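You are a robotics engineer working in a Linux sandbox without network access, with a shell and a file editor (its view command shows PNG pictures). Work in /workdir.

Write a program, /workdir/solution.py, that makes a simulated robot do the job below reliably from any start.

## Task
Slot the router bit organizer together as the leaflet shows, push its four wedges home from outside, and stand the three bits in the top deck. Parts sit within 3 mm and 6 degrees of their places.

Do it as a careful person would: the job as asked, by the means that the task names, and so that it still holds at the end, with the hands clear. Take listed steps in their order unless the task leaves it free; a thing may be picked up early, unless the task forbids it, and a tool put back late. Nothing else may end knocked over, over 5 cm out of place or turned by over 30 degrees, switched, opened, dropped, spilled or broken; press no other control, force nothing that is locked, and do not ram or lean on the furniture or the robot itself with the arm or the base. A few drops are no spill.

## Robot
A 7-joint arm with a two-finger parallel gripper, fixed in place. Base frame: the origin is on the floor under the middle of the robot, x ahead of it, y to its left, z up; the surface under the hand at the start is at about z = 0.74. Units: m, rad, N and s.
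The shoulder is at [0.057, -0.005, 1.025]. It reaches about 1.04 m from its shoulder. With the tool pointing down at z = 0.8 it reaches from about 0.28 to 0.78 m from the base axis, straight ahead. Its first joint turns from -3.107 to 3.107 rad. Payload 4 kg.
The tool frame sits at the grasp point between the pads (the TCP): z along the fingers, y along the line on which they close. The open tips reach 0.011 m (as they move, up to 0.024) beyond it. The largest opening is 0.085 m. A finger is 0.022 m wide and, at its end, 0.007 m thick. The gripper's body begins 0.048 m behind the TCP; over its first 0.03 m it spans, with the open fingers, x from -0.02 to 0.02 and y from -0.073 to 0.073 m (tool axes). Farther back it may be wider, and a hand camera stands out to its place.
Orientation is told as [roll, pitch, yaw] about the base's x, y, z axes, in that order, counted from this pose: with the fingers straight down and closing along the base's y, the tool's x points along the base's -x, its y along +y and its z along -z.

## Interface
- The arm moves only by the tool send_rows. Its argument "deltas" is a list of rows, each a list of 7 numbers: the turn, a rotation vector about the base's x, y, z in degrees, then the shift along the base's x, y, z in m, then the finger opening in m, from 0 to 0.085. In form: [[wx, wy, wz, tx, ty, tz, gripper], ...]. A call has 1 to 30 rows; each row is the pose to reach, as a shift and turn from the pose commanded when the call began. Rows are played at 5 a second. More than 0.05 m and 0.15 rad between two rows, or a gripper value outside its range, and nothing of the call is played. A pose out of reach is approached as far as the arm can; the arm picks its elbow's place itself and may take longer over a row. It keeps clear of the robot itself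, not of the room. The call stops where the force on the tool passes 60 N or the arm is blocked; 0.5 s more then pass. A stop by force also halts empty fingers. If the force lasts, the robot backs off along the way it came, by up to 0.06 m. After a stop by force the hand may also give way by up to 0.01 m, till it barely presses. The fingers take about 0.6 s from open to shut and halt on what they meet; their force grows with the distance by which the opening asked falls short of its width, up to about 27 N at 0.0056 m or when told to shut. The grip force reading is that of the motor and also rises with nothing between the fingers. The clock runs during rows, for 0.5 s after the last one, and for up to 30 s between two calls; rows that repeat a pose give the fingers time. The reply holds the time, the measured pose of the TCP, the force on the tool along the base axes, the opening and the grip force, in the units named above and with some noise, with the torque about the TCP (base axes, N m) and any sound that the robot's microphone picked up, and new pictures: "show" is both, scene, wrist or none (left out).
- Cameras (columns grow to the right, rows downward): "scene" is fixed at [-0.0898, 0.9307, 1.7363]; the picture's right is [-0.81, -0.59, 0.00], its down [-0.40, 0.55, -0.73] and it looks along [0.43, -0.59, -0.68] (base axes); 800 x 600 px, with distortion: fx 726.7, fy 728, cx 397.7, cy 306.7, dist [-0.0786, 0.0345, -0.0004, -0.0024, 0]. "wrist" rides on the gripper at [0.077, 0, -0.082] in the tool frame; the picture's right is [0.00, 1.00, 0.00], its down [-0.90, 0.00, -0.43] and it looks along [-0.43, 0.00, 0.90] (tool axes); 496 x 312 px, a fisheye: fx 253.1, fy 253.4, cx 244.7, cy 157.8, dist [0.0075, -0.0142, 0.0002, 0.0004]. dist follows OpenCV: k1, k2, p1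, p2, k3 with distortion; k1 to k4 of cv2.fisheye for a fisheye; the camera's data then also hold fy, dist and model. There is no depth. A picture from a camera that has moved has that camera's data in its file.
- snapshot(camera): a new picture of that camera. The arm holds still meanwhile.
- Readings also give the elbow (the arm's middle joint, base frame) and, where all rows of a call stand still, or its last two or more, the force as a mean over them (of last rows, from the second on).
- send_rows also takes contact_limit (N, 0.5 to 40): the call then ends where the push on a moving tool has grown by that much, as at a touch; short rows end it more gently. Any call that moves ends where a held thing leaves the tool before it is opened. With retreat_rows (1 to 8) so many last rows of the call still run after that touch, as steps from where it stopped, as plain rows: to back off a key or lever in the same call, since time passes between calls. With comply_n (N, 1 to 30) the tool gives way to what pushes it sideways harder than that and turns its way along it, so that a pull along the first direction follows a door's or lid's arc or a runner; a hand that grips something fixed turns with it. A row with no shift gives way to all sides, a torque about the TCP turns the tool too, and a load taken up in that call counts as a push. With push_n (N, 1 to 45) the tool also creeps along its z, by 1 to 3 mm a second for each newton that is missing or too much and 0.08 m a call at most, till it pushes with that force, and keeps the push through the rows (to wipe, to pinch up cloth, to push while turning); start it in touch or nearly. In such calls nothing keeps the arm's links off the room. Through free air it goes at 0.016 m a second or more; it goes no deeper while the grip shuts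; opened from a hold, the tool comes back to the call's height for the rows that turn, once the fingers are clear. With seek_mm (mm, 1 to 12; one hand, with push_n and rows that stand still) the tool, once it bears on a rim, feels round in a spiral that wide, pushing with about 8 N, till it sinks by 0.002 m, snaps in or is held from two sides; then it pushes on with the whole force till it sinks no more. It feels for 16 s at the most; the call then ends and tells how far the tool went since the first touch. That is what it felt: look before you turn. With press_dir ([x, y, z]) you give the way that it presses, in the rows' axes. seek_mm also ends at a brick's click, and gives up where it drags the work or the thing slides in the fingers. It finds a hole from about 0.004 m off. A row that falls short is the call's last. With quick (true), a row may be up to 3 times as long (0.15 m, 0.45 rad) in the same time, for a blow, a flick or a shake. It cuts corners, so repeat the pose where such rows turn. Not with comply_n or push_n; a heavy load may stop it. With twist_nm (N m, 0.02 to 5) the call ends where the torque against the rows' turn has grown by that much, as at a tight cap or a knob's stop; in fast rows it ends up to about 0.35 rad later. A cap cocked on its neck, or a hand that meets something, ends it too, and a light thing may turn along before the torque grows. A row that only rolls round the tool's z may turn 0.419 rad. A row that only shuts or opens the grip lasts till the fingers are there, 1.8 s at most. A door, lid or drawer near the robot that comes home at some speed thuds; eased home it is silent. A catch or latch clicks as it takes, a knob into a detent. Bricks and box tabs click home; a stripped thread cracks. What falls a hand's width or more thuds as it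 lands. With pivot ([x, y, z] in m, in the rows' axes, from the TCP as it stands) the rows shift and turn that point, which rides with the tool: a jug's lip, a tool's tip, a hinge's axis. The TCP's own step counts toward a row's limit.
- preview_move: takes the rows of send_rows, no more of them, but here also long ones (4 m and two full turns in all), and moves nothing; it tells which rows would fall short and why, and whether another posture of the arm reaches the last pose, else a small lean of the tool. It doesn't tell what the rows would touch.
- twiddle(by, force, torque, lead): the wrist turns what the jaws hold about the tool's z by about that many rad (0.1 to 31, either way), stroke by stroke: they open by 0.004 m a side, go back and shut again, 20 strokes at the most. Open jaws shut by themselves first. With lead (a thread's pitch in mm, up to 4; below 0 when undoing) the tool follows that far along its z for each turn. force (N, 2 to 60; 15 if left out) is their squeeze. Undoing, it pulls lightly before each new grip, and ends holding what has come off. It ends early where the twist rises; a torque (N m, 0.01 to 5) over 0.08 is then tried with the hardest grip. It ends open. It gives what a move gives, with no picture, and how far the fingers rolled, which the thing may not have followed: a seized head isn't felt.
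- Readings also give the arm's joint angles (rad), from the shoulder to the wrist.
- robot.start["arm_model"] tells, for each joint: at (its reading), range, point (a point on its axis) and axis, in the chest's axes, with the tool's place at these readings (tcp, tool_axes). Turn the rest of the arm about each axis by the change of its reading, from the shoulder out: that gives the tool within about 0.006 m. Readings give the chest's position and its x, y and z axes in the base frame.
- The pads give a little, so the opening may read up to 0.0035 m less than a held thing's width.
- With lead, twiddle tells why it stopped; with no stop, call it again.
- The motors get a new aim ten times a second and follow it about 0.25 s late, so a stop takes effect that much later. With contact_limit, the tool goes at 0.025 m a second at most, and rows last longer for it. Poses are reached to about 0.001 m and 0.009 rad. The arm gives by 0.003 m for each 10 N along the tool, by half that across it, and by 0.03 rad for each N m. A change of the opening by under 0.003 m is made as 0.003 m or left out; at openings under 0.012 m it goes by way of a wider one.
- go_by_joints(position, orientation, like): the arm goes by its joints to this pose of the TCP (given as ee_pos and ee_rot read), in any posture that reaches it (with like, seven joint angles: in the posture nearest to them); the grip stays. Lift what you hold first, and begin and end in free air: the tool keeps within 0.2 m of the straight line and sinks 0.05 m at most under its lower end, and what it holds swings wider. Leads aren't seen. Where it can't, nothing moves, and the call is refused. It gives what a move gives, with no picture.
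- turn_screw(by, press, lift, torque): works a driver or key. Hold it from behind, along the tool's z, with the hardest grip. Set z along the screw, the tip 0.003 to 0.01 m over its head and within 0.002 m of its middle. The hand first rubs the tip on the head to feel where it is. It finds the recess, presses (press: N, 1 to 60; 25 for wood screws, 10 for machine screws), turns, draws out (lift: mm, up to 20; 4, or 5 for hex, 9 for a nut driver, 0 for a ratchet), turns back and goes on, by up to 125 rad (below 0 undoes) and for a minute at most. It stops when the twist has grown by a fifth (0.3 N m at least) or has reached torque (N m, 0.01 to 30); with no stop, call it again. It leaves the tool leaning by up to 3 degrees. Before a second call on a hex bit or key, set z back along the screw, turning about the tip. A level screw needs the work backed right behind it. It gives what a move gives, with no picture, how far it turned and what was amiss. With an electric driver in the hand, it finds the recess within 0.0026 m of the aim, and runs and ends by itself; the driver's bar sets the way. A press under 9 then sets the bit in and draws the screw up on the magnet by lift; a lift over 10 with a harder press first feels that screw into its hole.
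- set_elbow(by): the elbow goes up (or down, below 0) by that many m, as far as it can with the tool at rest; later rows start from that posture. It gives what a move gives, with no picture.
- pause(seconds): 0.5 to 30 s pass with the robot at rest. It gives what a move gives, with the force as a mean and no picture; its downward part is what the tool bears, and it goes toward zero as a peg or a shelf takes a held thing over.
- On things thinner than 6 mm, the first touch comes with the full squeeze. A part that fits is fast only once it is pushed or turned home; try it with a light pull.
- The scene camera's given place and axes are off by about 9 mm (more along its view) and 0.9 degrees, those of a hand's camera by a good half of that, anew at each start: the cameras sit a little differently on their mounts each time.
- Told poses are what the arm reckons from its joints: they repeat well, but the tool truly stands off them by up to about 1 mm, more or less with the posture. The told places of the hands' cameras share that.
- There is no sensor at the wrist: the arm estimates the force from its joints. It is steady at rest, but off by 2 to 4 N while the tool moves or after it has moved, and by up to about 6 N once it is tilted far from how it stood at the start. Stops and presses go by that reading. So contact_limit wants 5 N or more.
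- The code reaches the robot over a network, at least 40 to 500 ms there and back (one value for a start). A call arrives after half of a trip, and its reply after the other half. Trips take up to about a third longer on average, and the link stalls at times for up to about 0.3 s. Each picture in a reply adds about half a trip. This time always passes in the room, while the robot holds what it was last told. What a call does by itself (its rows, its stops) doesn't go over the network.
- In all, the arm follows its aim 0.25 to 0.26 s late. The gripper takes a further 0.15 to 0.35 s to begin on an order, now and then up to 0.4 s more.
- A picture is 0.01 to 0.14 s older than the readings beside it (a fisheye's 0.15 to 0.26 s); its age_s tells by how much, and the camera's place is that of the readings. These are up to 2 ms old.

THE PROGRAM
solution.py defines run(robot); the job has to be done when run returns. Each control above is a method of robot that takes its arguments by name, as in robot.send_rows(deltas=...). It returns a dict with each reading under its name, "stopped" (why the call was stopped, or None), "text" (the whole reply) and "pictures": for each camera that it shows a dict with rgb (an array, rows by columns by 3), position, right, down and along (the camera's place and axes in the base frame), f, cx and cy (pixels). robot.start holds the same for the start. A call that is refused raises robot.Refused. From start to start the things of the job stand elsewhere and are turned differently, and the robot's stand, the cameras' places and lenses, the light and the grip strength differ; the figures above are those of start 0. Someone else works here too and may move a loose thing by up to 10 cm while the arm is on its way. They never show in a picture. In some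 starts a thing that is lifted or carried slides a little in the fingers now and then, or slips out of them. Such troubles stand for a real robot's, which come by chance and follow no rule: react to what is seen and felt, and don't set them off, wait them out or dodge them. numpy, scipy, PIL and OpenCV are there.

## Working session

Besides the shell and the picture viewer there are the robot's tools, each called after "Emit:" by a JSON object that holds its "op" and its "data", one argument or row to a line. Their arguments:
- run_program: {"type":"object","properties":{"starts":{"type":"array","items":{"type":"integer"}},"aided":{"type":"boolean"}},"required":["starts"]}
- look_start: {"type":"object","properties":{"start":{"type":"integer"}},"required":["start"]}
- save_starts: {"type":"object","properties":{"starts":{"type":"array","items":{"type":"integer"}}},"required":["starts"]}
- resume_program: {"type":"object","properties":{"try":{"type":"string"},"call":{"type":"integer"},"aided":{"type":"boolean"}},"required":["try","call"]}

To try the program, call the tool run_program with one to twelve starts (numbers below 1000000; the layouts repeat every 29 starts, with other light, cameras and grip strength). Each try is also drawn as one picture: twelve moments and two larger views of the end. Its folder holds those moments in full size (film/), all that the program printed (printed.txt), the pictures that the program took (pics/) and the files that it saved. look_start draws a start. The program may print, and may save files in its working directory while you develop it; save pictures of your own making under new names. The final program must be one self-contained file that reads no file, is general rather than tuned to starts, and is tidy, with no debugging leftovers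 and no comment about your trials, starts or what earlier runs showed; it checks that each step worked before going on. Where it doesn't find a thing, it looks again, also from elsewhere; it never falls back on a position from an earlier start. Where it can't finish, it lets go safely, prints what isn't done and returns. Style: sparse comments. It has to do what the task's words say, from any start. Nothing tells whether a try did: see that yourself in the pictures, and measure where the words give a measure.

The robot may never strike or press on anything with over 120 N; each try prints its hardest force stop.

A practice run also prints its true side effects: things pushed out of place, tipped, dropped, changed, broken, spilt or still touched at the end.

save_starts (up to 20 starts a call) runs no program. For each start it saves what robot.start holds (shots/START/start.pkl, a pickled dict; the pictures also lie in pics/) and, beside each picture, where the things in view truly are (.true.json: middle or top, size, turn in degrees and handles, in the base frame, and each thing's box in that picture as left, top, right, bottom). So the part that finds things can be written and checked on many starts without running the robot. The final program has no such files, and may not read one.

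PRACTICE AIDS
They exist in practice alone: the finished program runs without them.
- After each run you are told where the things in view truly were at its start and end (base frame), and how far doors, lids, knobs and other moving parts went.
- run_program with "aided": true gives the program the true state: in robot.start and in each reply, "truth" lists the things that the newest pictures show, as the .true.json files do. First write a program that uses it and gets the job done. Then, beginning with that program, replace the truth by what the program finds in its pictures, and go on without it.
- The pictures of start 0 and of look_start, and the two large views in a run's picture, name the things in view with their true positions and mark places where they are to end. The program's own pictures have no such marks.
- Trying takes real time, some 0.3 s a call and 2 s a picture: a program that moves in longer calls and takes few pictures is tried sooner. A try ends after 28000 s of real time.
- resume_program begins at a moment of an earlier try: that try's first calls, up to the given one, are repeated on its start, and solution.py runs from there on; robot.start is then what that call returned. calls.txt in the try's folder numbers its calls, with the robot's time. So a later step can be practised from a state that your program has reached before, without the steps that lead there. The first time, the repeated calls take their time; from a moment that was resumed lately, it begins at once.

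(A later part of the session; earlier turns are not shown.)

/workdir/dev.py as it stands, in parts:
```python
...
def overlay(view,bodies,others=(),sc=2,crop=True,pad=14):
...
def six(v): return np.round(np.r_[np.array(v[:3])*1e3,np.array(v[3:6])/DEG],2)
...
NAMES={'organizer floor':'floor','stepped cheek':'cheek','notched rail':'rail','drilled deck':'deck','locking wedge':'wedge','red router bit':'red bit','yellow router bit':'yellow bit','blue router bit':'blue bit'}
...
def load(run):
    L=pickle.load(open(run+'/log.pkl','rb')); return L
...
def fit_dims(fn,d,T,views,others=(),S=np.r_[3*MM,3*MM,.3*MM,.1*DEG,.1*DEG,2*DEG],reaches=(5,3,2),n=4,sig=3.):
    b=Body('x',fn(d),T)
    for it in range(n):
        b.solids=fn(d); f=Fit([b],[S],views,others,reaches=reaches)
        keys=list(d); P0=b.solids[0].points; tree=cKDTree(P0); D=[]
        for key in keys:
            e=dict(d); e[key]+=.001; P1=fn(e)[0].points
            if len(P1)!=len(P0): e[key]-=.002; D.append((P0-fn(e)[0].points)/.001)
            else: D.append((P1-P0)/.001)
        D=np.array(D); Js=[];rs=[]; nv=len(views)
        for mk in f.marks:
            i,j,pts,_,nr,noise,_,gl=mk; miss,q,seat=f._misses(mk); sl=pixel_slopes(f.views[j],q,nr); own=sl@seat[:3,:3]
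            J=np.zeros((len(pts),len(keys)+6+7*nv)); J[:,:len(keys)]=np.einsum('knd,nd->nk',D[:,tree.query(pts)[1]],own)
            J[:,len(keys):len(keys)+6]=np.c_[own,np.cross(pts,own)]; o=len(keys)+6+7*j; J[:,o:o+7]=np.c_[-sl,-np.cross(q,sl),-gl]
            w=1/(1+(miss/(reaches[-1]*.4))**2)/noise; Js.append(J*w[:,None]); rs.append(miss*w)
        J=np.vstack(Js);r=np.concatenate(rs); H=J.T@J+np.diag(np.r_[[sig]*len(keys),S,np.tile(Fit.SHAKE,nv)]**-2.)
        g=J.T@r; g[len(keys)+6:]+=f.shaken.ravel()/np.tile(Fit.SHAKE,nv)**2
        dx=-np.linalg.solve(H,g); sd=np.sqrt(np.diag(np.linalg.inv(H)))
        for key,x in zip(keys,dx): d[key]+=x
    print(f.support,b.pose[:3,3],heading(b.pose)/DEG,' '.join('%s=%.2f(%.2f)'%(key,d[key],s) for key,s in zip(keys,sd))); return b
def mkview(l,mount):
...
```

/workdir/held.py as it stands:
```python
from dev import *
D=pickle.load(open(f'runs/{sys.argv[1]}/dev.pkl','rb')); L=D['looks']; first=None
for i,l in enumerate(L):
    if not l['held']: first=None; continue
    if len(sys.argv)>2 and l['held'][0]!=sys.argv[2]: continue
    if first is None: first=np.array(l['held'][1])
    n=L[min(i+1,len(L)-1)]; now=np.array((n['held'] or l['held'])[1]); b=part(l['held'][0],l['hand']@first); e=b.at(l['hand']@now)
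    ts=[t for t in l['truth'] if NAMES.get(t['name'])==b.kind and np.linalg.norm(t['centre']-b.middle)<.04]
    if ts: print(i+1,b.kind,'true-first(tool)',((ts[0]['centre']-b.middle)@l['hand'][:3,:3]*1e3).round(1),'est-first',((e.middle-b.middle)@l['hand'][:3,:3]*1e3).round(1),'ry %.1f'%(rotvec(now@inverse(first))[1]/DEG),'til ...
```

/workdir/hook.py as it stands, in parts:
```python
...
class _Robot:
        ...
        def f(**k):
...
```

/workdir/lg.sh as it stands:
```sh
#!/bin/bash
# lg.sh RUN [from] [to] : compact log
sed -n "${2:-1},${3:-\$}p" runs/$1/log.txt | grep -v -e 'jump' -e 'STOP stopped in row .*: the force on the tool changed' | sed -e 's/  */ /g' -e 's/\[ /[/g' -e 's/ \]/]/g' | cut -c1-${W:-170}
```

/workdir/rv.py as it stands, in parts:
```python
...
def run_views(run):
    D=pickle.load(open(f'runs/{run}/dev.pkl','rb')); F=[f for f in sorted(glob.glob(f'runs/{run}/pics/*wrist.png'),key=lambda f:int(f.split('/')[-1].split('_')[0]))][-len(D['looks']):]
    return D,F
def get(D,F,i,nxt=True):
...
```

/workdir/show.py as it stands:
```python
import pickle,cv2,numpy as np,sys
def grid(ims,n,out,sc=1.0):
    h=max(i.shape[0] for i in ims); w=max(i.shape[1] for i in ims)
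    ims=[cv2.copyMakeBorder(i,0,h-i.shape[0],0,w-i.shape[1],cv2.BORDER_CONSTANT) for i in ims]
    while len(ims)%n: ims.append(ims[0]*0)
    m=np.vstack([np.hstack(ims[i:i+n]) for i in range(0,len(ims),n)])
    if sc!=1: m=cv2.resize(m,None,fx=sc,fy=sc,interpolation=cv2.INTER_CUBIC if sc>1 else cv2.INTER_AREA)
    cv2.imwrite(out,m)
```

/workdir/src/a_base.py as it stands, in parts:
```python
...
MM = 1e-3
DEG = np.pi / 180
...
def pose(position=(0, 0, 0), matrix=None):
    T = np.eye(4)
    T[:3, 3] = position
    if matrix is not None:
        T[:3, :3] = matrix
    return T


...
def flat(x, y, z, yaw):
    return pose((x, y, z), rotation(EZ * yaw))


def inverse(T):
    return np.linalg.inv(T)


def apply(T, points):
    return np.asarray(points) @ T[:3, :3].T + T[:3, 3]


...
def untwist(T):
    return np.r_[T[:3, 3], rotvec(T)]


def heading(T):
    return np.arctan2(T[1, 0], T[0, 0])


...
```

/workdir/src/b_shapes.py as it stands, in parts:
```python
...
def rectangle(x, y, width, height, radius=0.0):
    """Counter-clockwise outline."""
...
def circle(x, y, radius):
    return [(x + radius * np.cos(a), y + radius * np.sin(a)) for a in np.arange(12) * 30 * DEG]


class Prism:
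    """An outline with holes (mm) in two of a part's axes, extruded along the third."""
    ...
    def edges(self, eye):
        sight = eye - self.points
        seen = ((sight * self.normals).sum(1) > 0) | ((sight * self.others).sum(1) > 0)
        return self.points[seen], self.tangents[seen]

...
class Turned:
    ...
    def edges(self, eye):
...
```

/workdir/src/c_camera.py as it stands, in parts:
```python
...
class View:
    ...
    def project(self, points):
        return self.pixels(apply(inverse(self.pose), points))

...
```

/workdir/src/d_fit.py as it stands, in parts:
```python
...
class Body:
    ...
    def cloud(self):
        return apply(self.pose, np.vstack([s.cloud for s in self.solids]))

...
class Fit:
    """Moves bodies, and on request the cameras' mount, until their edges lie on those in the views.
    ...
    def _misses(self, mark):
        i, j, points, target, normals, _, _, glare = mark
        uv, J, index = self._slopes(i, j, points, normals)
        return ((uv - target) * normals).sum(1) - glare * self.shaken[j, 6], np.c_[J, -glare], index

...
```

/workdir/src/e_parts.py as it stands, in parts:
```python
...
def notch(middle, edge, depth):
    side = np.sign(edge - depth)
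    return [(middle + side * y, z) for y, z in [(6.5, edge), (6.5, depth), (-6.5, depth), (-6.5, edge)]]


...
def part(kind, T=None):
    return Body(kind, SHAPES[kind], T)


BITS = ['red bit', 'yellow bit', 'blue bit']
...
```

Emit:
{"op": "run_program", "data": {
  "starts": [0,3,4,5,6,7,9,10],
  "aided": true
}}

```text
start 0: the program ran to its end; ended at 440 s after 236 calls; force stops 0; side effects: bits wedge2 is still touched; picture: runs/012_start0/film.png
truly, at the start (base frame, m): organizer floor middle [0.528, 0.263, 0.748], turned 9.0 degrees; stepped cheek middle [0.541, 0.395, 0.798], turned -90.0 degrees; stepped cheek middle [0.541, 0.455, 0.798], turned -90.0 degrees; notched rail middle [0.5, 0.547, 0.758], turned -32.0 degrees; drilled deck middle [0.41, -0.22, 0.746], turned -90.0 degrees; locking wedge middle [0.653, 0.003, 0.751], turned -178.0 degrees; locking wedge middle [0.586, -0.276, 0.75], turned 43.0 degrees; drilled deck middle [0.49, -0.161, 0.746], turned -81.0 degrees; locking wedge middle [0.678, 0.124, 0.75], turned -113.0 degrees; locking wedge middle [0.575, -0.138, 0.75], turned 117.0 degrees; red router bit middle [0.668, -0.323, 0.762], turned 22.0 degrees; yellow router bit middle [0.813, -0.158, 0.765], turned 155.0 degrees; blue router bit middle [0.423, -0.024, 0.766], turned -157.0 degrees; leaflet middle [0.831, 0.168, 0.873], turned -86.0 degrees
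truly, at the end (base frame, m): organizer floor middle [0.539, 0.263, 0.748], turned 8.0 degrees; stepped cheek middle [0.465, 0.248, 0.799], turned 8.0 degrees; stepped cheek middle [0.614, 0.27, 0.799], turned 8.0 degrees; notched rail middle [0.547, 0.211, 0.772], turned -172.0 degrees; drilled deck middle [0.534, 0.293, 0.83], turned 8.0 degrees; locking wedge middle [0.457, 0.282, 0.846], turned -172.0 degrees; locking wedge middle [0.62, 0.247, 0.812], turned 8.0 degrees; drilled deck middle [0.543, 0.235, 0.796], turned 8.0 degrees; locking wedge middle [0.641, 0.311, 0.865], turned 9.0 degrees; locking wedge middle [0.465, 0.223, 0.812], turned -172.0 degrees; red router bit middle [0.668, -0.323, 0.762], turned 22.0 degrees; yellow router bit middle [0.813, -0.158, 0.765], turned 155.0 degrees; blue router bit middle [0.423, -0.024, 0.766], turned -157.0 degrees; leaflet middle [0.831, 0.168, 0.873], turned -86.0 degrees; mug middle [0.91, 0.65, 0.787], turned -60.0 degrees
the organizer was lost from sight

start 3: the program ran to its end; ended at 293 s after 150 calls; force stops 0; side effects: bits wedge3 is still touched; picture: runs/012_start3/film.png
truly, at the start (base frame, m): organizer floor middle [0.506, 0.112, 0.748], turned -166.0 degrees; stepped cheek middle [0.441, 0.295, 0.798], turned -90.0 degrees; stepped cheek middle [0.441, 0.355, 0.798], turned -90.0 degrees; notched rail middle [0.471, 0.509, 0.758], turned 148.0 degrees; drilled deck middle [0.311, -0.181, 0.746], turned 98.0 degrees; locking wedge middle [0.482, -0.162, 0.75], turned -32.0 degrees; locking wedge middle [0.635, -0.276, 0.75], turned 23.0 degrees; drilled deck middle [0.39, -0.25, 0.746], turned -91.0 degrees; locking wedge middle [0.463, -0.101, 0.752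], turned 65.0 degrees; locking wedge middle [0.465, -0.336, 0.75], turned -49.0 degrees; red router bit middle [0.416, -0.081, 0.764], turned 27.0 degrees; yellow router bit middle [0.611, -0.02, 0.765], turned -75.0 degrees; blue router bit middle [0.654, -0.316, 0.766], turned -100.0 degrees
truly, at the end (base frame, m): organizer floor middle [0.506, 0.112, 0.748], turned -166.0 degrees; stepped cheek middle [0.578, 0.134, 0.798], turned -166.0 degrees; stepped cheek middle [0.433, 0.097, 0.799], turned -166.0 degrees; notched rail middle [0.493, 0.163, 0.772], turned -166.0 degrees; drilled deck middle [0.514, 0.082, 0.83], turned -165.0 degrees; locking wedge middle [0.482, -0.162, 0.75], turned -32.0 degrees; locking wedge middle [0.635, -0.276, 0.75], turned 23.0 degrees; drilled deck middle [0.499, 0.139, 0.796], turned 15.0 degrees; locking wedge middle [0.463, -0.101, 0.752], turned 65.0 degrees; locking wedge middle [0.602, 0.165, 0.813], turned 14.0 degrees; red router bit middle [0.416, -0.081, 0.764], turned 27.0 degrees; yellow router bit middle [0.611, -0.02, 0.765], turned -75.0 degrees; blue router bit middle [0.654, -0.316, 0.766], turned -100.0 degrees; leaflet middle [0.786, 0.02, 0.873], turned -96.0 degrees; mug middle [0.81, 0.55, 0.787], turned -60.0 degrees
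the lower wedge of the left cheek would not go in

start 4: the program ran to its end; ended at 374 s after 196 calls; force stops 0; side effects: bits wedge1 is still touched; picture: runs/012_start4/film.png
truly, at the start (base frame, m): organizer floor middle [0.252, 0.462, 0.748], turned -96.0 degrees; stepped cheek middle [0.139, 0.627, 0.798], turned -45.0 degrees; stepped cheek middle [0.097, 0.669, 0.798], turned -45.0 degrees; notched rail middle [0.005, 0.767, 0.758], turned -28.0 degrees; drilled deck middle [0.419, 0.129, 0.746], turned -49.0 degrees; locking wedge middle [0.277, 0.237, 0.75], turned -44.0 degrees; locking wedge middle [0.41, 0.28, 0.75], turned -81.0 degrees; drilled deck middle [0.507, 0.16, 0.746], turned -47.0 degrees; locking wedge middle [0.468, 0.394, 0.752], turned 23.0 degrees; locking wedge middle [0.492, 0.323, 0.75], turned 162.0 degrees; red router bit middle [0.614, 0.244, 0.762], turned 63.0 degrees; yellow router bit middle [0.608, 0.452, 0.765], turned 176.0 degrees; blue router bit middle [0.317, 0.279, 0.766], turned 173.0 degrees
truly, at the end (base frame, m): organizer floor middle [0.251, 0.454, 0.748], turned -95.0 degrees; stepped cheek middle [0.241, 0.379, 0.798], turned -95.0 degrees; stepped cheek middle [0.255, 0.528, 0.798], turned -95.0 degrees; notched rail middle [0.199, 0.458, 0.772], turned 85.0 degrees; drilled deck middle [0.282, 0.451, 0.83], turned 85.0 degrees; locking wedge middle [0.277, 0.237, 0.75], turned -44.0 degrees; locking wedge middle [0.268, 0.346, 0.867], turned -97.0 degrees; drilled deck middle [0.223, 0.456, 0.796], turned 85.0 degrees; locking wedge middle [0.232, 0.545, 0.812], turned 83.0 degrees; locking wedge middle [0.216, 0.378, 0.812], turned -95.0 degrees; red router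 bit middle [0.614, 0.244, 0.762], turned 63.0 degrees; yellow router bit middle [0.608, 0.452, 0.765], turned 176.0 degrees; blue router bit middle [0.317, 0.279, 0.766], turned 173.0 degrees; leaflet middle [0.426, 0.733, 0.873], turned -45.0 degrees
the organizer was lost from sight

start 5: the program ran to its end; ended at 180 s after 85 calls; force stops 0; side effects: bits cheek1 is still touched; picture: runs/012_start5/film.png
truly, at the start (base frame, m): organizer floor middle [0.501, 0.042, 0.748], turned -101.0 degrees; stepped cheek middle [0.441, 0.345, 0.798], turned -90.0 degrees; stepped cheek middle [0.441, 0.405, 0.798], turned -90.0 degrees; notched rail middle [0.51, 0.491, 0.758], turned -177.0 degrees; drilled deck middle [0.312, -0.108, 0.746], turned -82.0 degrees; locking wedge middle [0.517, -0.326, 0.75], turned -104.0 degrees; locking wedge middle [0.521, -0.138, 0.75], turned 69.0 degrees; drilled deck middle [0.39, -0.2, 0.746], turned -91.0 degrees; locking wedge middle [0.589, -0.362, 0.75], turned 0.0 degrees; locking wedge middle [0.29, -0.272, 0.75], turned 130.0 degrees; red router bit middle [0.646, -0.33, 0.762], turned -133.0 degrees; yellow router bit middle [0.47, -0.151, 0.765], turned 72.0 degrees; blue router bit middle [0.458, -0.275, 0.766], turned 142.0 degrees
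truly, at the end (base frame, m): organizer floor middle [0.501, 0.042, 0.748], turned -101.0 degrees; stepped cheek middle [0.493, 0.128, 0.76], turned -154.0 degrees; stepped cheek middle [0.512, 0.116, 0.822], turned -101.0 degrees; notched rail middle [0.51, 0.491, 0.758], turned -177.0 degrees; drilled deck middle [0.312, -0.108, 0.746], turned -82.0 degrees; locking wedge middle [0.517, -0.326, 0.75], turned -104.0 degrees; locking wedge middle [0.521, -0.138, 0.75], turned 69.0 degrees; drilled deck middle [0.39, -0.2, 0.746], turned -91.0 degrees; locking wedge middle [0.589, -0.362, 0.75], turned 0.0 degrees; locking wedge middle [0.29, -0.272, 0.75], turned 130.0 degrees; red router bit middle [0.646, -0.33, 0.762], turned -133.0 degrees; yellow router bit middle [0.47, -0.151, 0.765], turned 72.0 degrees; blue router bit middle [0.458, -0.275, 0.766], turned 142.0 degrees; leaflet middle [0.751, 0.033, 0.873], turned -95.0 degrees
the left cheek would not go in

start 6: the program ran to its end; ended at 350 s after 173 calls; force stops 0; side effects: bits wedge3 is still touched; picture: runs/012_start6/film.png
truly, at the start (base frame, m): organizer floor middle [0.289, 0.418, 0.748], turned 173.0 degrees; stepped cheek middle [0.174, 0.521, 0.798], turned -45.0 degrees; stepped cheek middle [0.132, 0.563, 0.798], turned -45.0 degrees; notched rail middle [0.061, 0.681, 0.758], turned -103.0 degrees; drilled deck middle [0.382, 0.096, 0.746], turned -50.0 degrees; locking wedge middle [0.399, 0.23, 0.752], turned 6.0 degrees; locking wedge middle [0.425, 0.287, 0.752], turned -13.0 degrees; drilled deck middle [0.682, 0.015, 0.746], turned -25.0 degrees; locking wedge middle [0.727, 0.286, 0.75], turned 131.0 degrees; locking wedge middle [0.467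, 0.18, 0.75], turned 86.0 degrees; red router bit middle [0.762, 0.345, 0.762], turned 144.0 degrees; yellow router bit middle [0.556, 0.253, 0.765], turned 73.0 degrees; blue router bit middle [0.578, 0.339, 0.766], turned -130.0 degrees
truly, at the end (base frame, m): organizer floor middle [0.284, 0.412, 0.748], turned 171.0 degrees; stepped cheek middle [0.21, 0.421, 0.799], turned -9.0 degrees; stepped cheek middle [0.358, 0.397, 0.799], turned -9.0 degrees; notched rail middle [0.276, 0.361, 0.772], turned -9.0 degrees; drilled deck middle [0.289, 0.443, 0.83], turned -9.0 degrees; locking wedge middle [0.399, 0.23, 0.752], turned 6.0 degrees; locking wedge middle [0.357, 0.373, 0.812], turned -8.0 degrees; drilled deck middle [0.28, 0.384, 0.796], turned -9.0 degrees; locking wedge middle [0.727, 0.286, 0.75], turned 131.0 degrees; locking wedge middle [0.171, 0.404, 0.833], turned 173.0 degrees; red router bit middle [0.762, 0.345, 0.762], turned 144.0 degrees; yellow router bit middle [0.556, 0.253, 0.765], turned 73.0 degrees; blue router bit middle [0.578, 0.339, 0.766], turned -130.0 degrees; leaflet middle [0.459, 0.625, 0.873], turned -40.0 degrees
the organizer was lost from sight

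start 7: the program ran to its end; ended at 765 s after 391 calls; force stops 0; side effects: none; picture: runs/012_start7/film.png
truly, at the start (base frame, m): organizer floor middle [0.271, 0.497, 0.748], turned -135.0 degrees; stepped cheek middle [0.174, 0.591, 0.798], turned -45.0 degrees; stepped cheek middle [0.132, 0.634, 0.798], turned -45.0 degrees; notched rail middle [0.05, 0.687, 0.758], turned -96.0 degrees; drilled deck middle [0.521, 0.094, 0.746], turned 144.0 degrees; locking wedge middle [0.445, 0.42, 0.752], turned -45.0 degrees; locking wedge middle [0.78, 0.26, 0.75], turned -75.0 degrees; drilled deck middle [0.612, 0.183, 0.746], turned -65.0 degrees; locking wedge middle [0.412, 0.245, 0.751], turned 38.0 degrees; locking wedge middle [0.55, 0.465, 0.75], turned -26.0 degrees; red router bit middle [0.391, 0.374, 0.764], turned 30.0 degrees; yellow router bit middle [0.422, 0.34, 0.767], turned -134.0 degrees; blue router bit middle [0.304, 0.352, 0.768], turned 153.0 degrees
truly, at the end (base frame, m): organizer floor middle [0.271, 0.497, 0.748], turned -134.0 degrees; stepped cheek middle [0.221, 0.441, 0.798], turned 46.0 degrees; stepped cheek middle [0.325, 0.549, 0.798], turned 46.0 degrees; notched rail middle [0.308, 0.461, 0.772], turned -134.0 degrees; drilled deck middle [0.291, 0.478, 0.796], turned -134.0 degrees; locking wedge middle [0.236, 0.422, 0.812], turned -134.0 degrees; locking wedge middle [0.789, 0.352, 0.75], turned -78.0 degrees; drilled deck middle [0.248, 0.519, 0.83], turned 46.0 degrees; locking wedge middle [0.345, 0.534, 0.812], turned 46.0 degrees; locking wedge middle [0.194, 0.463, 0.846], turned -134.0 degrees; red router bit middle [0.219, 0.489, 0.83], turned 39.0 degrees; yellow router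 bit middle [0.248, 0.519, 0.833], turned -100.0 degrees; blue router bit middle [0.278, 0.549, 0.834], turned 179.0 degrees; leaflet middle [0.633, 0.598, 0.873], turned -38.0 degrees

start 9: the program ran to its end; ended at 560 s after 307 calls; force stops 0; side effects: none; picture: runs/012_start9/film.png
truly, at the start (base frame, m): organizer floor middle [0.503, 0.236, 0.748], turned -85.0 degrees; stepped cheek middle [0.541, 0.395, 0.798], turned -90.0 degrees; stepped cheek middle [0.541, 0.455, 0.798], turned -90.0 degrees; notched rail middle [0.536, 0.601, 0.758], turned -92.0 degrees; drilled deck middle [0.385, -0.266, 0.746], turned -78.0 degrees; locking wedge middle [0.752, -0.098, 0.75], turned 135.0 degrees; locking wedge middle [0.566, 0.039, 0.752], turned -175.0 degrees; drilled deck middle [0.555, -0.174, 0.746], turned 115.0 degrees; locking wedge middle [0.755, -0.168, 0.75], turned 169.0 degrees; locking wedge middle [0.399, 0.075, 0.75], turned 104.0 degrees; red router bit middle [0.578, 0.079, 0.764], turned 82.0 degrees; yellow router bit middle [0.676, 0.157, 0.765], turned 77.0 degrees; blue router bit middle [0.649, 0.087, 0.766], turned -70.0 degrees
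truly, at the end (base frame, m): organizer floor middle [0.503, 0.237, 0.748], turned -85.0 degrees; stepped cheek middle [0.492, 0.311, 0.798], turned -85.0 degrees; stepped cheek middle [0.506, 0.162, 0.798], turned -85.0 degrees; notched rail middle [0.45, 0.232, 0.772], turned -85.0 degrees; drilled deck middle [0.533, 0.24, 0.83], turned -85.0 degrees; locking wedge middle [0.467, 0.312, 0.812], turned 95.0 degrees; locking wedge middle [0.482, 0.157, 0.812], turned -85.0 degrees; drilled deck middle [0.475, 0.235, 0.796], turned 95.0 degrees; locking wedge middle [0.541, 0.163, 0.846], turned -85.0 degrees; locking wedge middle [0.526, 0.318, 0.846], turned 95.0 degrees; red router bit middle [0.53, 0.282, 0.83], turned 99.0 degrees; yellow router bit middle [0.534, 0.241, 0.833], turned 74.0 degrees; blue router bit middle [0.538, 0.198, 0.834], turned -58.0 degrees; leaflet middle [0.871, 0.153, 0.873], turned -86.0 degrees

start 10: the program ran to its end; ended at 162 s after 72 calls; force stops 0; side effects: none; picture: runs/012_start10/film.png
truly, at the start (base frame, m): organizer floor middle [0.337, 0.5, 0.748], turned 35.0 degrees; stepped cheek middle [0.174, 0.662, 0.798], turned -45.0 degrees; stepped cheek middle [0.132, 0.705, 0.798], turned -45.0 degrees; notched rail middle [0.147, 0.81, 0.758], turned -136.0 degrees; drilled deck middle [0.469, 0.159, 0.746], turned -37.0 degrees; locking wedge middle [0.483, 0.407, 0.752], turned 10.0 degrees; locking wedge middle [0.742, 0.216, 0.75], turned -171.0 degrees; drilled deck middle [0.5, 0.257, 0.746], turned -46.0 degrees; locking wedge middle [0.27, 0.326, 0.75], turned 23.0 degrees; locking wedge middle [0.599, 0.295, 0.75], turned 137.0 degrees; red router bit middle [0.651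, 0.22, 0.762], turned 163.0 degrees; yellow router bit middle [0.656, 0.288, 0.765], turned -52.0 degrees; blue router bit middle [0.555, 0.512, 0.766], turned -160.0 degrees
truly, at the end (base frame, m): organizer floor middle [0.338, 0.499, 0.748], turned 35.0 degrees; stepped cheek middle [0.279, 0.453, 0.799], turned 35.0 degrees; stepped cheek middle [0.128, 0.713, 0.76], turned -160.0 degrees; notched rail middle [0.147, 0.81, 0.758], turned -136.0 degrees; drilled deck middle [0.469, 0.159, 0.746], turned -37.0 degrees; locking wedge middle [0.483, 0.407, 0.752], turned 10.0 degrees; locking wedge middle [0.742, 0.216, 0.75], turned -171.0 degrees; drilled deck middle [0.5, 0.257, 0.746], turned -46.0 degrees; locking wedge middle [0.27, 0.326, 0.75], turned 23.0 degrees; locking wedge middle [0.599, 0.295, 0.75], turned 137.0 degrees; red router bit middle [0.651, 0.22, 0.762], turned 163.0 degrees; yellow router bit middle [0.656, 0.288, 0.765], turned -52.0 degrees; blue router bit middle [0.555, 0.512, 0.766], turned -160.0 degrees
no grasp for the right cheek
```

```bash
cd /workdir; cat > ev.py <<'E'
import sys,re,glob
# one line per run: compact event list
for d in sorted(glob.glob(f'runs/{sys.argv[1]}_start*'),key=lambda s:int(s.split('start')[1])):
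    if len(sys.argv)>2 and d.split('start')[1] not in sys.argv[2:]: continue
    o=[]
    for l in open(d+'/log.txt'):
        w=l.split()
        if len(w)<4 or not w[0].isdigit(): continue
        p=w[2]
        if w[3]=='take': o.append('|'+w[4][:2]+('>aside' if 'aside' in l else '')+p)
        elif w[3]=='push': o.append('%.0f'%float(w[5]))
        elif w[3]=='pinch': o.append('P%.1f'%float(w[5]))
        elif w[3]=='home' and w[4]!='True': o.append('home'+w[4])
        elif w[3] in('SLID','SLIPPED','REFUSED','TRAVEL','UNSEATED','PARK','LOST','AUDIT'): o.append(w[3]+p)
        elif w[3] in('confirm','track') and w[4]=='False': o.append('no-'+w[3]+p)
        elif w[3]=='refind': o.append('refind'+p)
        elif w[3]=='took' and w[4]=='False': o.append('x')
        elif w[3]=='TEXT': o.append('T:'+' '.join(w[4:9]))
        elif w[3]=='END': o.append('END %ss real %s cpu %s'%(w[0],w[5],w[7]))
    print(d.split('start')[1]+':',' '.join(o))
E
python ev.py 012
```

```text
0: |chp9 1 |chp16 12 1 |rap23 18 17 1 |dep30 -0 |dep37 0 |wep44 0 P29.6 |wep52 -1 P29.6 |wep60 SLIDp66 SLIDp67 SLIDp68 -1 no-trackp70 no-trackp71 P29.9 |wep71 no-trackp76 END 440s real 519 cpu 38
3: |chp9 1 |chp16 0 |rap23 0 |dep30 -0 |dep37 0 |wep44 SLIDp49 SLIDp55 END 292s real 367 cpu 37
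4: |chp9 1 |chp16 11 7 -1 |rap23 -0 |dep30 0 |dep37 -0 |wep44 -2 P29.7 |wep52 SLIDp57 -2 no-trackp59 no-trackp60 P48.3 homeFalse |wep60 no-trackp65 END 374s real 470 cpu 43
5: |chp9 SLIPPEDp13 refindp22 |chp22 END 180s real 249 cpu 34
6: |chp9 1 |chp16 1 |rap23 -0 |dep30 -0 |dep37 -0 |wep44 SLIDp49 20 16 2 no-trackp51 no-trackp52 P30.0 |wep52 no-trackp57 END 350s real 438 cpu 44
7: |chp9 2 |chp16 1 |rap23 SLIDp28 2 |dep30 1 |dep37 0 |wep44 SLIDp50 -2 P29.6 |wep52 -2 P29.6 |wep60 -2 P29.6 |we>asidep68 x |we>asidep71 no-confirmp72 refindp75 x |we>asidep75 x |we>asidep78 no-confirmp79 refindp82 x |we>asidep82 x |we>asidep85 no-confirmp86 refindp89 x |we>asidep89 x |we>asidep92 no-confirmp93 refindp96 x |we>asidep96 x |we>asidep99 no-confirmp100 refindp103 x |we>asidep103 x |blp106 SLIDp111 27 26 27 26 27 27 27 -1 |yep114 1 |rep121 -1 END 765s real 853 cpu 71
9: |chp9 2 |chp16 1 |rap23 -1 |dep30 -0 |dep37 -0 |wep44 -2 P29.6 |wep52 -1 P29.6 |wep60 -2 P29.6 |wep68 -2 P29.6 |rep76 26 -1 |yep83 0 |blp90 SLIDp95 26 -2 END 560s real 628 cpu 48
10: |chp9 1 |chp16 SLIPPEDp20 refindp29 END 161s real 236 cpu 38
```

```bash
cd /workdir; python held.py 012_start0 wedge | tail -8; python held.py 012_start3 wedge | head -4;  python held.py 012_start6 wedge | head -4; python held.py 012_start7 'blue bit' | head -4; ./lg.sh 012_start0 | grep -e 'p6[5-9]' -e p70 | cut -c1-150|head -24; python rv.py 012_start0 "[64,65,66,67,69,75]" 3 1.25
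```

```text
64 wedge true-first(tool) [-0.3  0.2 -0.8] est-first [-0.  -0.2 -0. ] ry -0.0 tilt 4 h 23
65 wedge true-first(tool) [ 0.6  0.4 -1.3] est-first [-0.  -0.2 -0. ] ry -0.0 tilt 1 h 20
66 wedge true-first(tool) [ 0.3  0.3 -1.7] est-first [ 1.9 -0.2 -3.2] ry 6.1 tilt 1 h 21
67 wedge true-first(tool) [ 0.2 -0.1 -0.7] est-first [ 0.7 -0.2 -1.6] ry 3.2 tilt 5 h 23
68 wedge true-first(tool) [ 0.5  0.4 -1.4] est-first [-0.6 -0.2  1. ] ry -2.8 tilt 3 h 22
69 wedge true-first(tool) [-0.2  0.2 -1. ] est-first [-0.6 -0.2  1. ] ry -2.8 tilt 3 h 22
75 wedge true-first(tool) [ 0.8 -0.2 -0.2] est-first [0.  0.3 0. ] ry 0.0 tilt 1 h 20
76 wedge true-first(tool) [1.3 0.4 0. ] est-first [0.  0.3 0. ] ry 0.0 tilt 1 h 20
48 wedge true-first(tool) [-1.6  0.3  0.9] est-first [ 0.  -0.3 -0. ] ry 0.0 tilt 0 h 20
49 wedge true-first(tool) [-0.9  0.   0.8] est-first [ 0.5 -0.3 -3. ] ry -6.5 tilt 1 h 20
50 wedge true-first(tool) [-0.2  0.   0. ] est-first [ 0.5 -0.3 -3. ] ry -6.5 tilt 5 h 24
51 wedge true-first(tool) [-1.1 -0.3  0.4] est-first [ 0.5 -0.3 -3. ] ry -6.5 tilt 5 h 23
48 wedge true-first(tool) [-0.3  0.7 -2. ] est-first [-0.   0.4 -0. ] ry 0.0 tilt 0 h 20
49 wedge true-first(tool) [ 0.5  0.3 -2.1] est-first [-1.2  0.4  1.6] ry -3.0 tilt 0 h 20
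50 wedge true-first(tool) [ 0.4 -0.1 -1.9] est-first [-1.2  0.4  1.6] ry -3.0 tilt 3 h 22
56 wedge true-first(tool) [ 0.5  0.1 -1. ] est-first [-0.   0.3 -0. ] ry 0.0 tilt 0 h 20
110 blue bit true-first(tool) [0.9 0.1 0.8] est-first [ 0.   0.2 -0. ] ry 0.0 tilt 0 h 52
111 blue bit true-first(tool) [0.5 0.8 0.6] est-first [-2.1  0.2  0.3] ry -5.9 tilt 1 h 52
112 blue bit true-first(tool) [0.5 0.8 1.2] est-first [-2.1  0.2  0.3] ry -5.9 tilt 7 h 54
113 blue bit true-first(tool) [0.3 0.7 0.7] est-first [-2.1  0.2  0.3] ry -5.9 tilt 6 h 54
383 c201 p65 inhand d [-1.15 0.14 1.87 -0.07 -0.11 0.08] s [0.43 0.65 0.03 0. 0.03 0.49 0.33 0.39 0.44] F [-0.5 0.9 -0.2]
383 c201 p65 trk s [0.65 0.61] F [-0.5 0.9 -0.2]
383 c201 p65 track True [-0.02 -0.11 0.07 -0.12 -0.1 -0.01] [0.25 0.21 0.02 -0.04 0.09 -0.19] [0.66]
386 c203 p66 inhand d [0.03 -0.02 -0.41 -0.04 6.11 0.1] s [0.42 0.4 0.06 0.33 0.35 0.49 0.33 0.39 0.58] F [-0.2 0.8 1.7]
386 c203 p66 SLID F [-0.2 0.8 1.7]
386 c203 p66 trk s [0.71 0.62] F [-0.2 0.8 1.7]
386 c203 p66 track True [-0.1 -0.12 -0.03 -0.01 -0.01 -0.02] [0.16 0.29 -0.02 -0.03 0.12 -0.21] [0.66]
387 c205 p67 inhand d [-0.62 0.07 1.57 -0.05 -2.97 0.1] s [0.51 0.41 0.2 0.2 0.23 0.48 0.52 0.47 0.44] F [0.7 -0.5 7.3]
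387 c205 p67 SLID F [0.7 -0.5 7.3]
387 c205 p67 trk s [0.73 0.65] F [0.7 -0.5 7.3]
387 c205 p67 track True [0.19 0.18 0.15 0.18 -0.05 0.03] [0.24 0.39 0.02 -0.04 0.06 -0.09] [0.63]
389 c207 p68 inhand d [0.26 0.09 1.72 -0.07 -5.97 0.09] s [0.55 0.57 0.16 0.33 0.16 0.61 0.53 0.53 0.54] F [-1. 1.2 1.9]
389 c207 p68 SLID F [-1. 1.2 1.9]
389 c207 p68 trk s [0.73 0.65] F [-1. 1.2 1.9]
389 c207 p68 track True [-0.04 0.07 -0.08 -0.08 0.12 0.] [0.18 0.4 0.01 -0.05 0.09 -0.08] [0.6]
391 c209 p69 inhand d [0.22 0.18 0.89 -0.09 0.05 0.09] s [0.73 0.58 0.08 0.19 0.32 0.16 0.53 0.63 0.42] F [-1.6 1. 0.8]
391 c209 p69 trk s [0.71 0.63] F [-1.6 1. 0.8]
391 c209 p69 track True [0.04 -0.32 -0.1 0. 0.12 -0.07] [0.16 0.27 -0.02 -0.04 0.11 -0.22] [0.68]
394 c210 p69 push short -0.66 off [0.66 0.03 -0.23] rot [0.17 -0.23 0.06] F [-2.6 1.1 -1.]
398 c213 p70 trk s [0.27 0.25] F [-1.6 1.3 -0.8]
398 c213 p70 track False [0. -0. 0. 0. 0. 0.] [-0.44 -0.34 -0.04 0. 0. 0.] [0.47]
```

View /workdir/v/a.jpg

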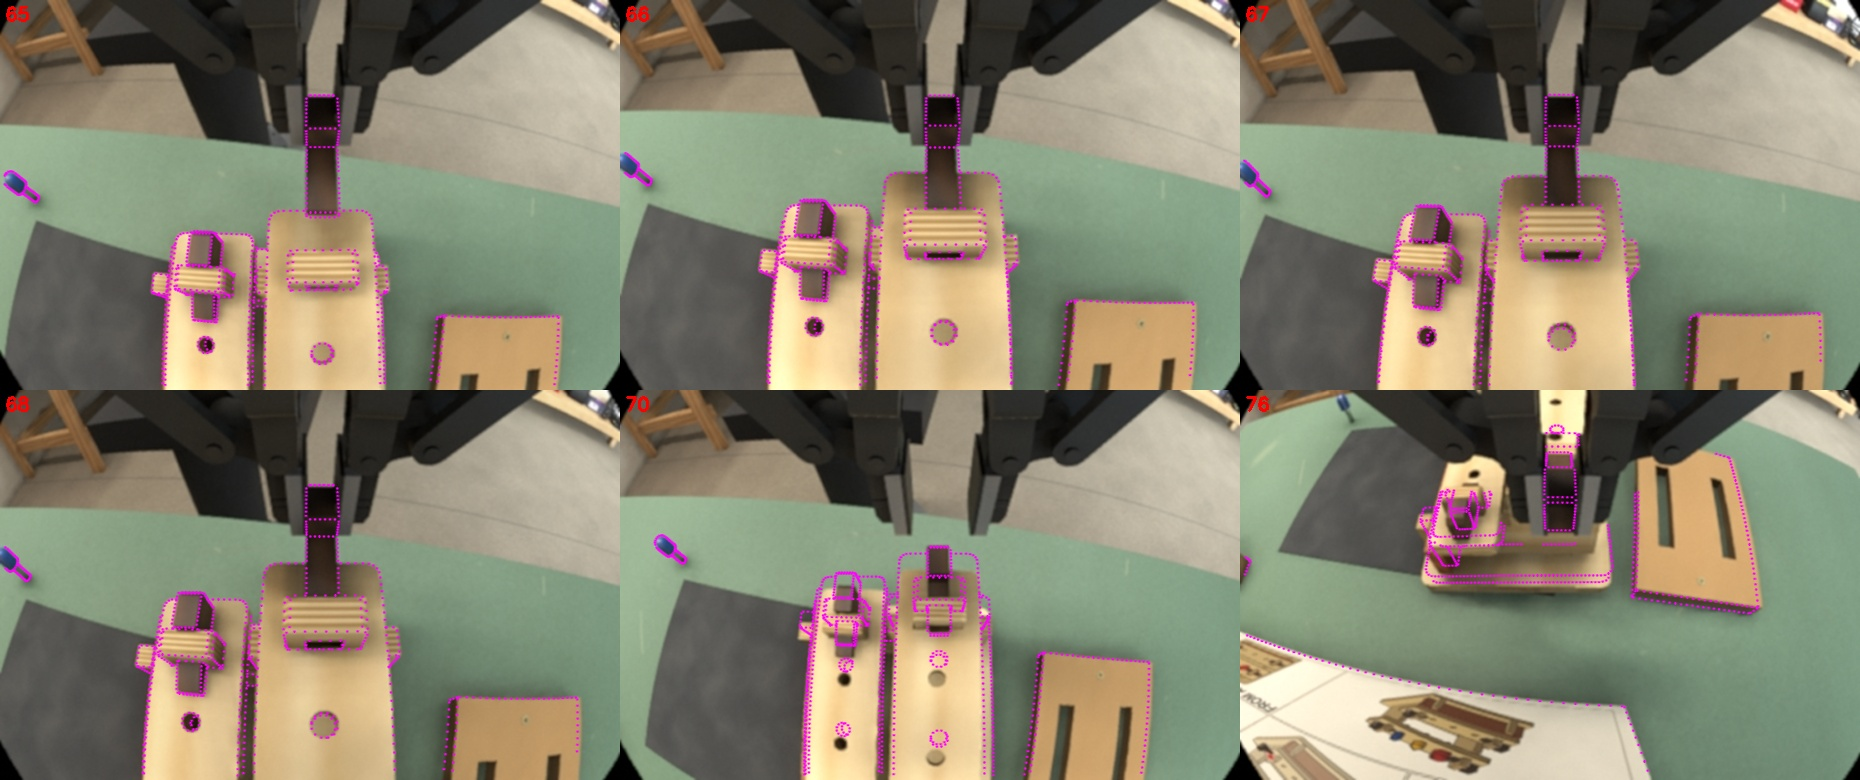

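```bash
cd /workdir; cat > zs.py <<'E'
from dev import *
for d in sorted(glob.glob(f'runs/{sys.argv[1]}_start*')):
    L=pickle.load(open(d+'/dev.pkl','rb'))['looks']; o=[]
    for i,l in enumerate(L):
        if l['held'] and not L[i-1]['held']:
            b=part(l['held'][0],l['hand']@np.array(l['held'][1]))
            ts=[t for t in L[i-2]['truth'] if NAMES.get(t['name'])==b.kind and np.linalg.norm(t['centre']-b.middle)<.02]
            if ts: o.append('%s%d:%+.1f'%(b.kind[0],round(ts[0]['foot_top_z'][0]*1e3)-740,(b.cloud[:,2].min()-ts[0]['foot_top_z'][0])*1e3))
    print(d[-7:],six(L[-1]['mount']),' '.join(o))
E
python zs.py 012
```

```text
_start0 [ 3.43 -2.52 -5.37  0.06 -0.14  0.1 ] c3:+0.5 c3:+0.3 r0:+0.2 d0:-0.2 d0:-0.2 w0:-1.6 w0:-0.2 w0:-1.6 w0:-0.5
start10 [-3.06  0.38  0.39 -0.28  0.4   0.32] c3:+0.3 c3:+0.3
_start3 [-1.2   0.25  5.95 -0.43 -0.18  0.17] c3:+0.4 c3:+0.3 r0:-0.0 d0:-0.3 d0:-0.3 w0:+0.6
_start4 [-5.37 -0.4   1.91 -0.12  0.25  0.24] c3:-0.1 c3:+0.2 r0:-0.3 d0:-0.0 d0:-0.2 w0:-0.9 w2:-0.9 w0:-1.7
_start5 [ 1.4   0.81 -0.44 -0.17 -0.3   0.05] c3:+1.1 c3:+0.0
_start6 [-0.2  -1.33 -2.39 -0.85  0.67  0.38] c3:+0.8 c3:+0.4 r0:-0.5 d0:-0.3 d0:-0.3 w2:-2.1 w0:-1.1
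_start7 [ 0.39  0.28 -8.74  0.1   0.43  0.28] c3:+1.1 c3:+0.9 r0:-0.4 d0:+0.3 d0:-0.1 w2:-1.6 w0:+0.7 w0:-2.0 b2:+0.7 y2:+2.3 r2:-0.0
_start9 [-1.83  1.34  0.34  0.12 -0.3   0.19] c3:+1.1 c3:+1.1 r0:-1.2 d0:-0.2 d0:+0.2 w2:-1.9 w0:-1.7 w0:-1.7 w0:-1.6 r2:-0.3 y0:+2.1 b0:+0.9
```

```bash
cd /workdir; cat > crops.py <<'E'
from rv import *
def grasps(run,kind):
    D,F=run_views(run); L=D['looks']
    for i,l in enumerate(L):
        if l['held'] and l['held'][0]==kind and not L[i-1]['held']:
            b=part(kind,l['hand']@np.array(l['held'][1]))
            ts=[t for t in L[i-2]['truth'] if NAMES.get(t['name'])==b.kind and np.linalg.norm(t['centre']-b.middle)<.02]
            yield b,ts[0] if ts else None,[get(D,F,k)[0] for k in (i-3,i-2,i-1)]
def crop(v,b,sc=5,half=34,dots=True):
    im=overlay(v,[b] if dots else [],sc=sc,crop=False); c=v.project(b.middle); c=(np.array(v.rgb.shape[1::-1])-c)*sc
    return cv2.getRectSubPix(im,(2*half*sc,2*half*sc),tuple(map(float,c)))
if __name__=='__main__':
    ims=[]
    for b,t,V in list(grasps(sys.argv[1],sys.argv[2]))[:3]:
        for v in V:
            v.rgb=(255*(v.rgb/255.)**.55).astype(np.uint8); ims+= [crop(v,b,4,40,False),crop(v,b,4,40)]
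    grid(ims,6,'v/a.jpg')
E
python crops.py 012_start9 wedge
```

```text
(no output)
```

View /workdir/v/a.jpg

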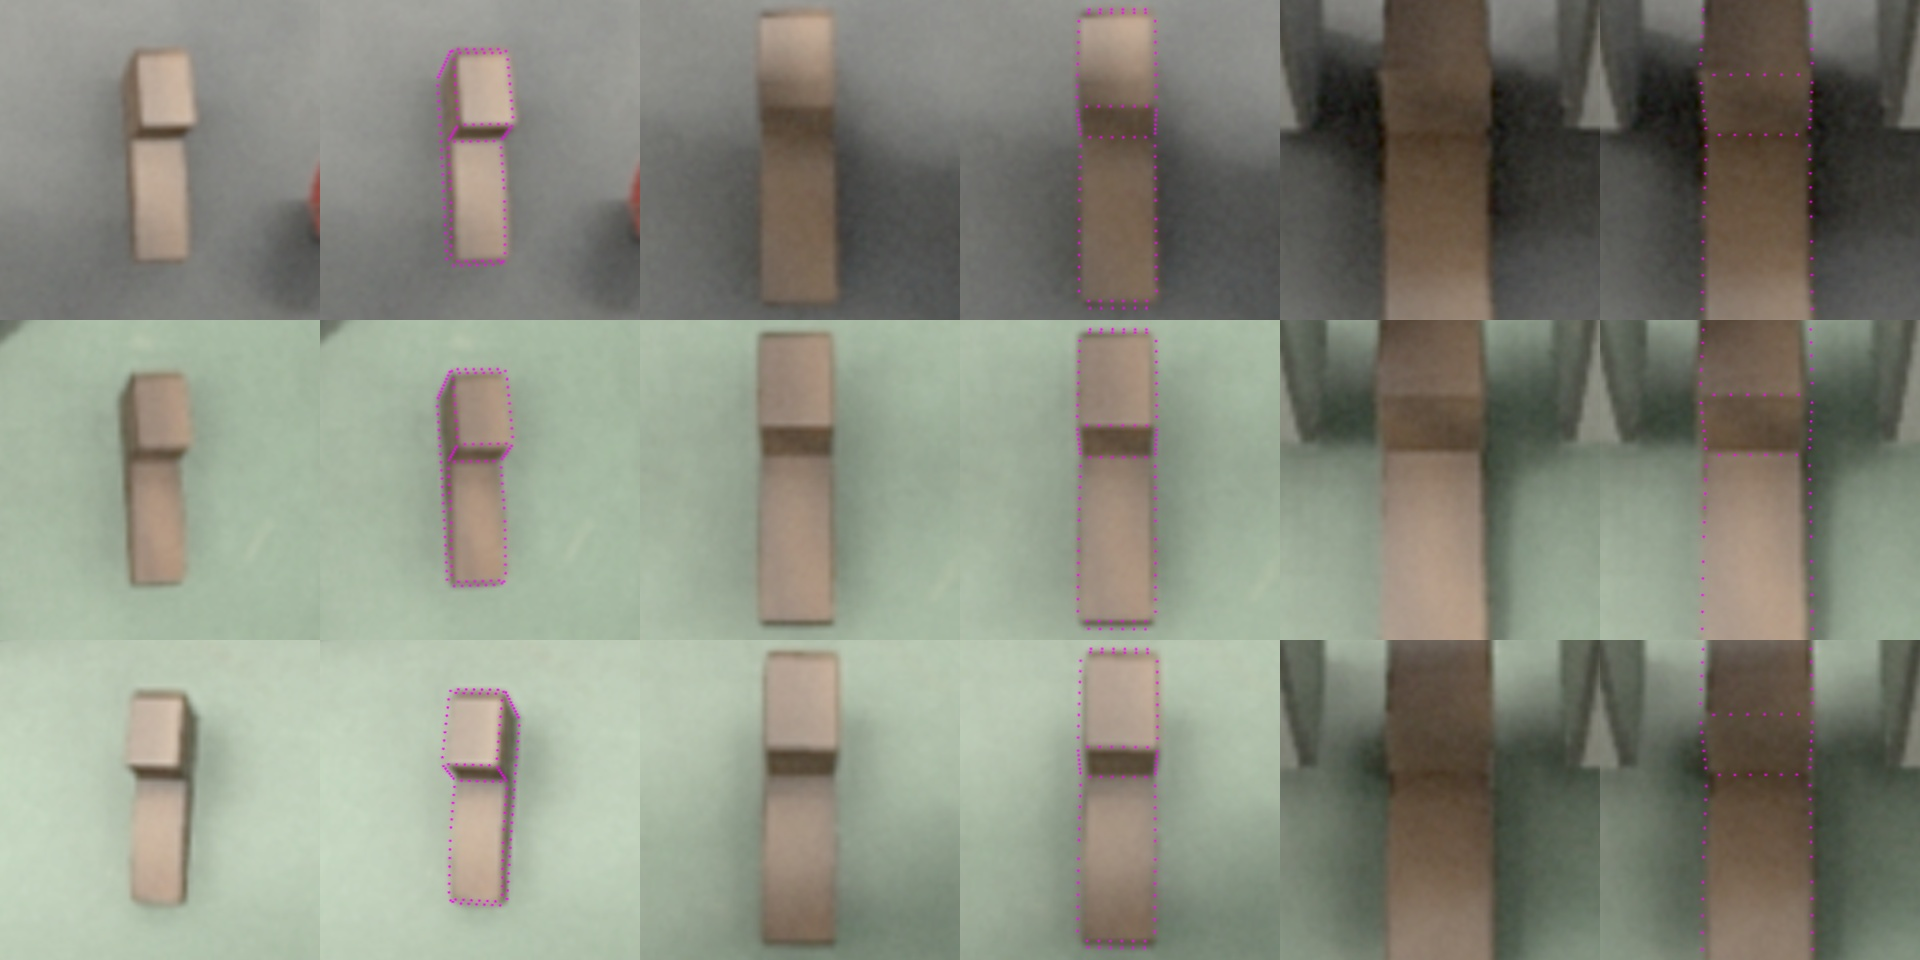

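```bash
cd /workdir; cat > dims.py <<'E'
from crops import *
def refit(kind,fn,d,runs,iters=3,sig=1.):
    sets=[(b,t,V) for r in runs for b,t,V in grasps(r,kind) if t and t['tilt']<1]
    for b,t,V in sets:
        z=t['foot_top_z'][0]; b.pose=flat(*b.pose[:2,3],0,heading(b.pose)); b.pose[2,3]=z-b.cloud[:,2].min(); b.anchor=b.pose.copy()
    keys=list(d); S=np.r_[2*MM,2*MM,.3*MM,.1*DEG,.1*DEG,3*DEG]
    for it in range(iters):
        H=np.eye(len(keys))/sig**2; g=np.zeros(len(keys)); sol=fn(d); alt=[fn({**d,k:d[k]+.004}) for k in keys]; sup=[]
        for b,t,V in sets:
            b.solids=sol; f=Fit([b],[S],V,reaches=(3,2,1.5),anchors=[b.anchor]); n=len(f.prior); sup.append(f.support[0])
            A=np.zeros((n+len(keys),)*2); A[:n,:n]=f.prior; r=np.zeros(n+len(keys))
            r[:n]=f.prior@np.r_[untwist(inverse(b.anchor)@b.pose),np.zeros(6),f.shaken.ravel()]
            for mk in f.marks:
                miss,J,idx=f._misses(mk); eye=apply(inverse(b.pose),V[mk[1]].pose[:3,3]); pts=mk[2]; Jd=[]
                for s in alt:
                    P=np.vstack([x.edges(eye)[0] for x in s]); P0=np.vstack([x.edges(eye)[0] for x in sol])
                    base=P0[cKDTree(P0).query(pts)[1]]; dd,j=cKDTree(P).query(base); D=np.where(dd[:,None]<1e-5,(P[j]-base)/.004,0); Jd.append((D*J[:,:3]).sum(1))
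                J=np.c_[J,np.array(Jd).T]; idx=np.r_[idx,n+np.arange(len(keys))]; w=(1+(miss/.7)**2)**-2/mk[5]**2
                A[np.ix_(idx,idx)]+=J.T@(J*w[:,None]); r[idx]+=J.T@(miss*w)
            sc=np.diag(A[:n,:n])**-.5; K=(A[n:,:n]*sc)@np.linalg.inv(A[:n,:n]*np.outer(sc,sc))*sc; H+=A[n:,n:]-K@A[:n,n:]; g+=r[n:]-K@r[:n]
        dx=-np.linalg.solve(H,g); sd=np.sqrt(np.diag(np.linalg.inv(H)))
        for k,x in zip(keys,dx): d[k]+=x
    print(kind,len(sets),'sup %.2f'%np.mean(sup),' '.join('%s=%.2f(%.2f)'%(k,d[k],s) for k,s in zip(keys,sd)),flush=True)
if __name__=='__main__':
    runs=[r[5:] for r in sorted(glob.glob('runs/01[2-9]_start*'))]
    refit('wedge',lambda d:[Prism([(d['tip'],0),(22,0),(22,d['h']),(d['hx'],d['h']),(d['hx'],d['b']),(-8,d['b2']),(d['tip'],d['t'])],[],(0,2,1),-d['w'],d['w'],spacing=2)],dict(tip=-22,h=20,hx=4.3,b=8,b2=8,t=5,w=6),runs,4)
    refit('rail',lambda d:[Prism([(-d['l'],0),*notch(-75,0,d['n']),*notch(75,0,d['n']),(d['l'],0),(d['l'],d['h']),(-d['l'],d['h'])],[],(0,2,1),-d['w'],d['w'])],dict(l=100,n=17.5,h=35,w=6),runs)
    refit('deck',lambda d:[Prism(rectangle(0,0,d['l'],d['w'],5),[rectangle(x,0,d['a'],d['b']) for x in (-75,75)]+[circle(x,0,d['r']) for x in (-d['p'],0,d['p'])],(0,1,2),0,d['h'])],dict(l=208,w=46,a=13,b=27,r=4.5,p=42,h=12),runs)
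E
python dims.py; python - <<'E'
from crops import *
ims=[]
for k in BITS:
    for b,t,V in list(grasps('012_start9',k))[:1]:
        b.pose[2,3]=t['foot_top_z'][0]
        for v in V: ims+= [crop(v,b,3,53,False),crop(v,b,3,53)]
grid(ims,6,'v/a.jpg')
E
```

```text
wedge 15 sup 0.88 tip=-21.05(0.09) h=20.26(0.11) hx=4.83(0.08) b=8.93(0.15) b2=8.74(0.27) t=5.85(0.14) w=5.70(0.01)
rail 6 sup 0.98 l=99.88(0.13) n=17.43(0.54) h=34.96(0.16) w=5.96(0.02)
deck 12 sup 0.87 l=207.94(0.10) w=45.93(0.04) a=12.84(0.05) b=26.91(0.06) r=4.61(0.02) p=42.00(0.03) h=11.85(0.09)
```

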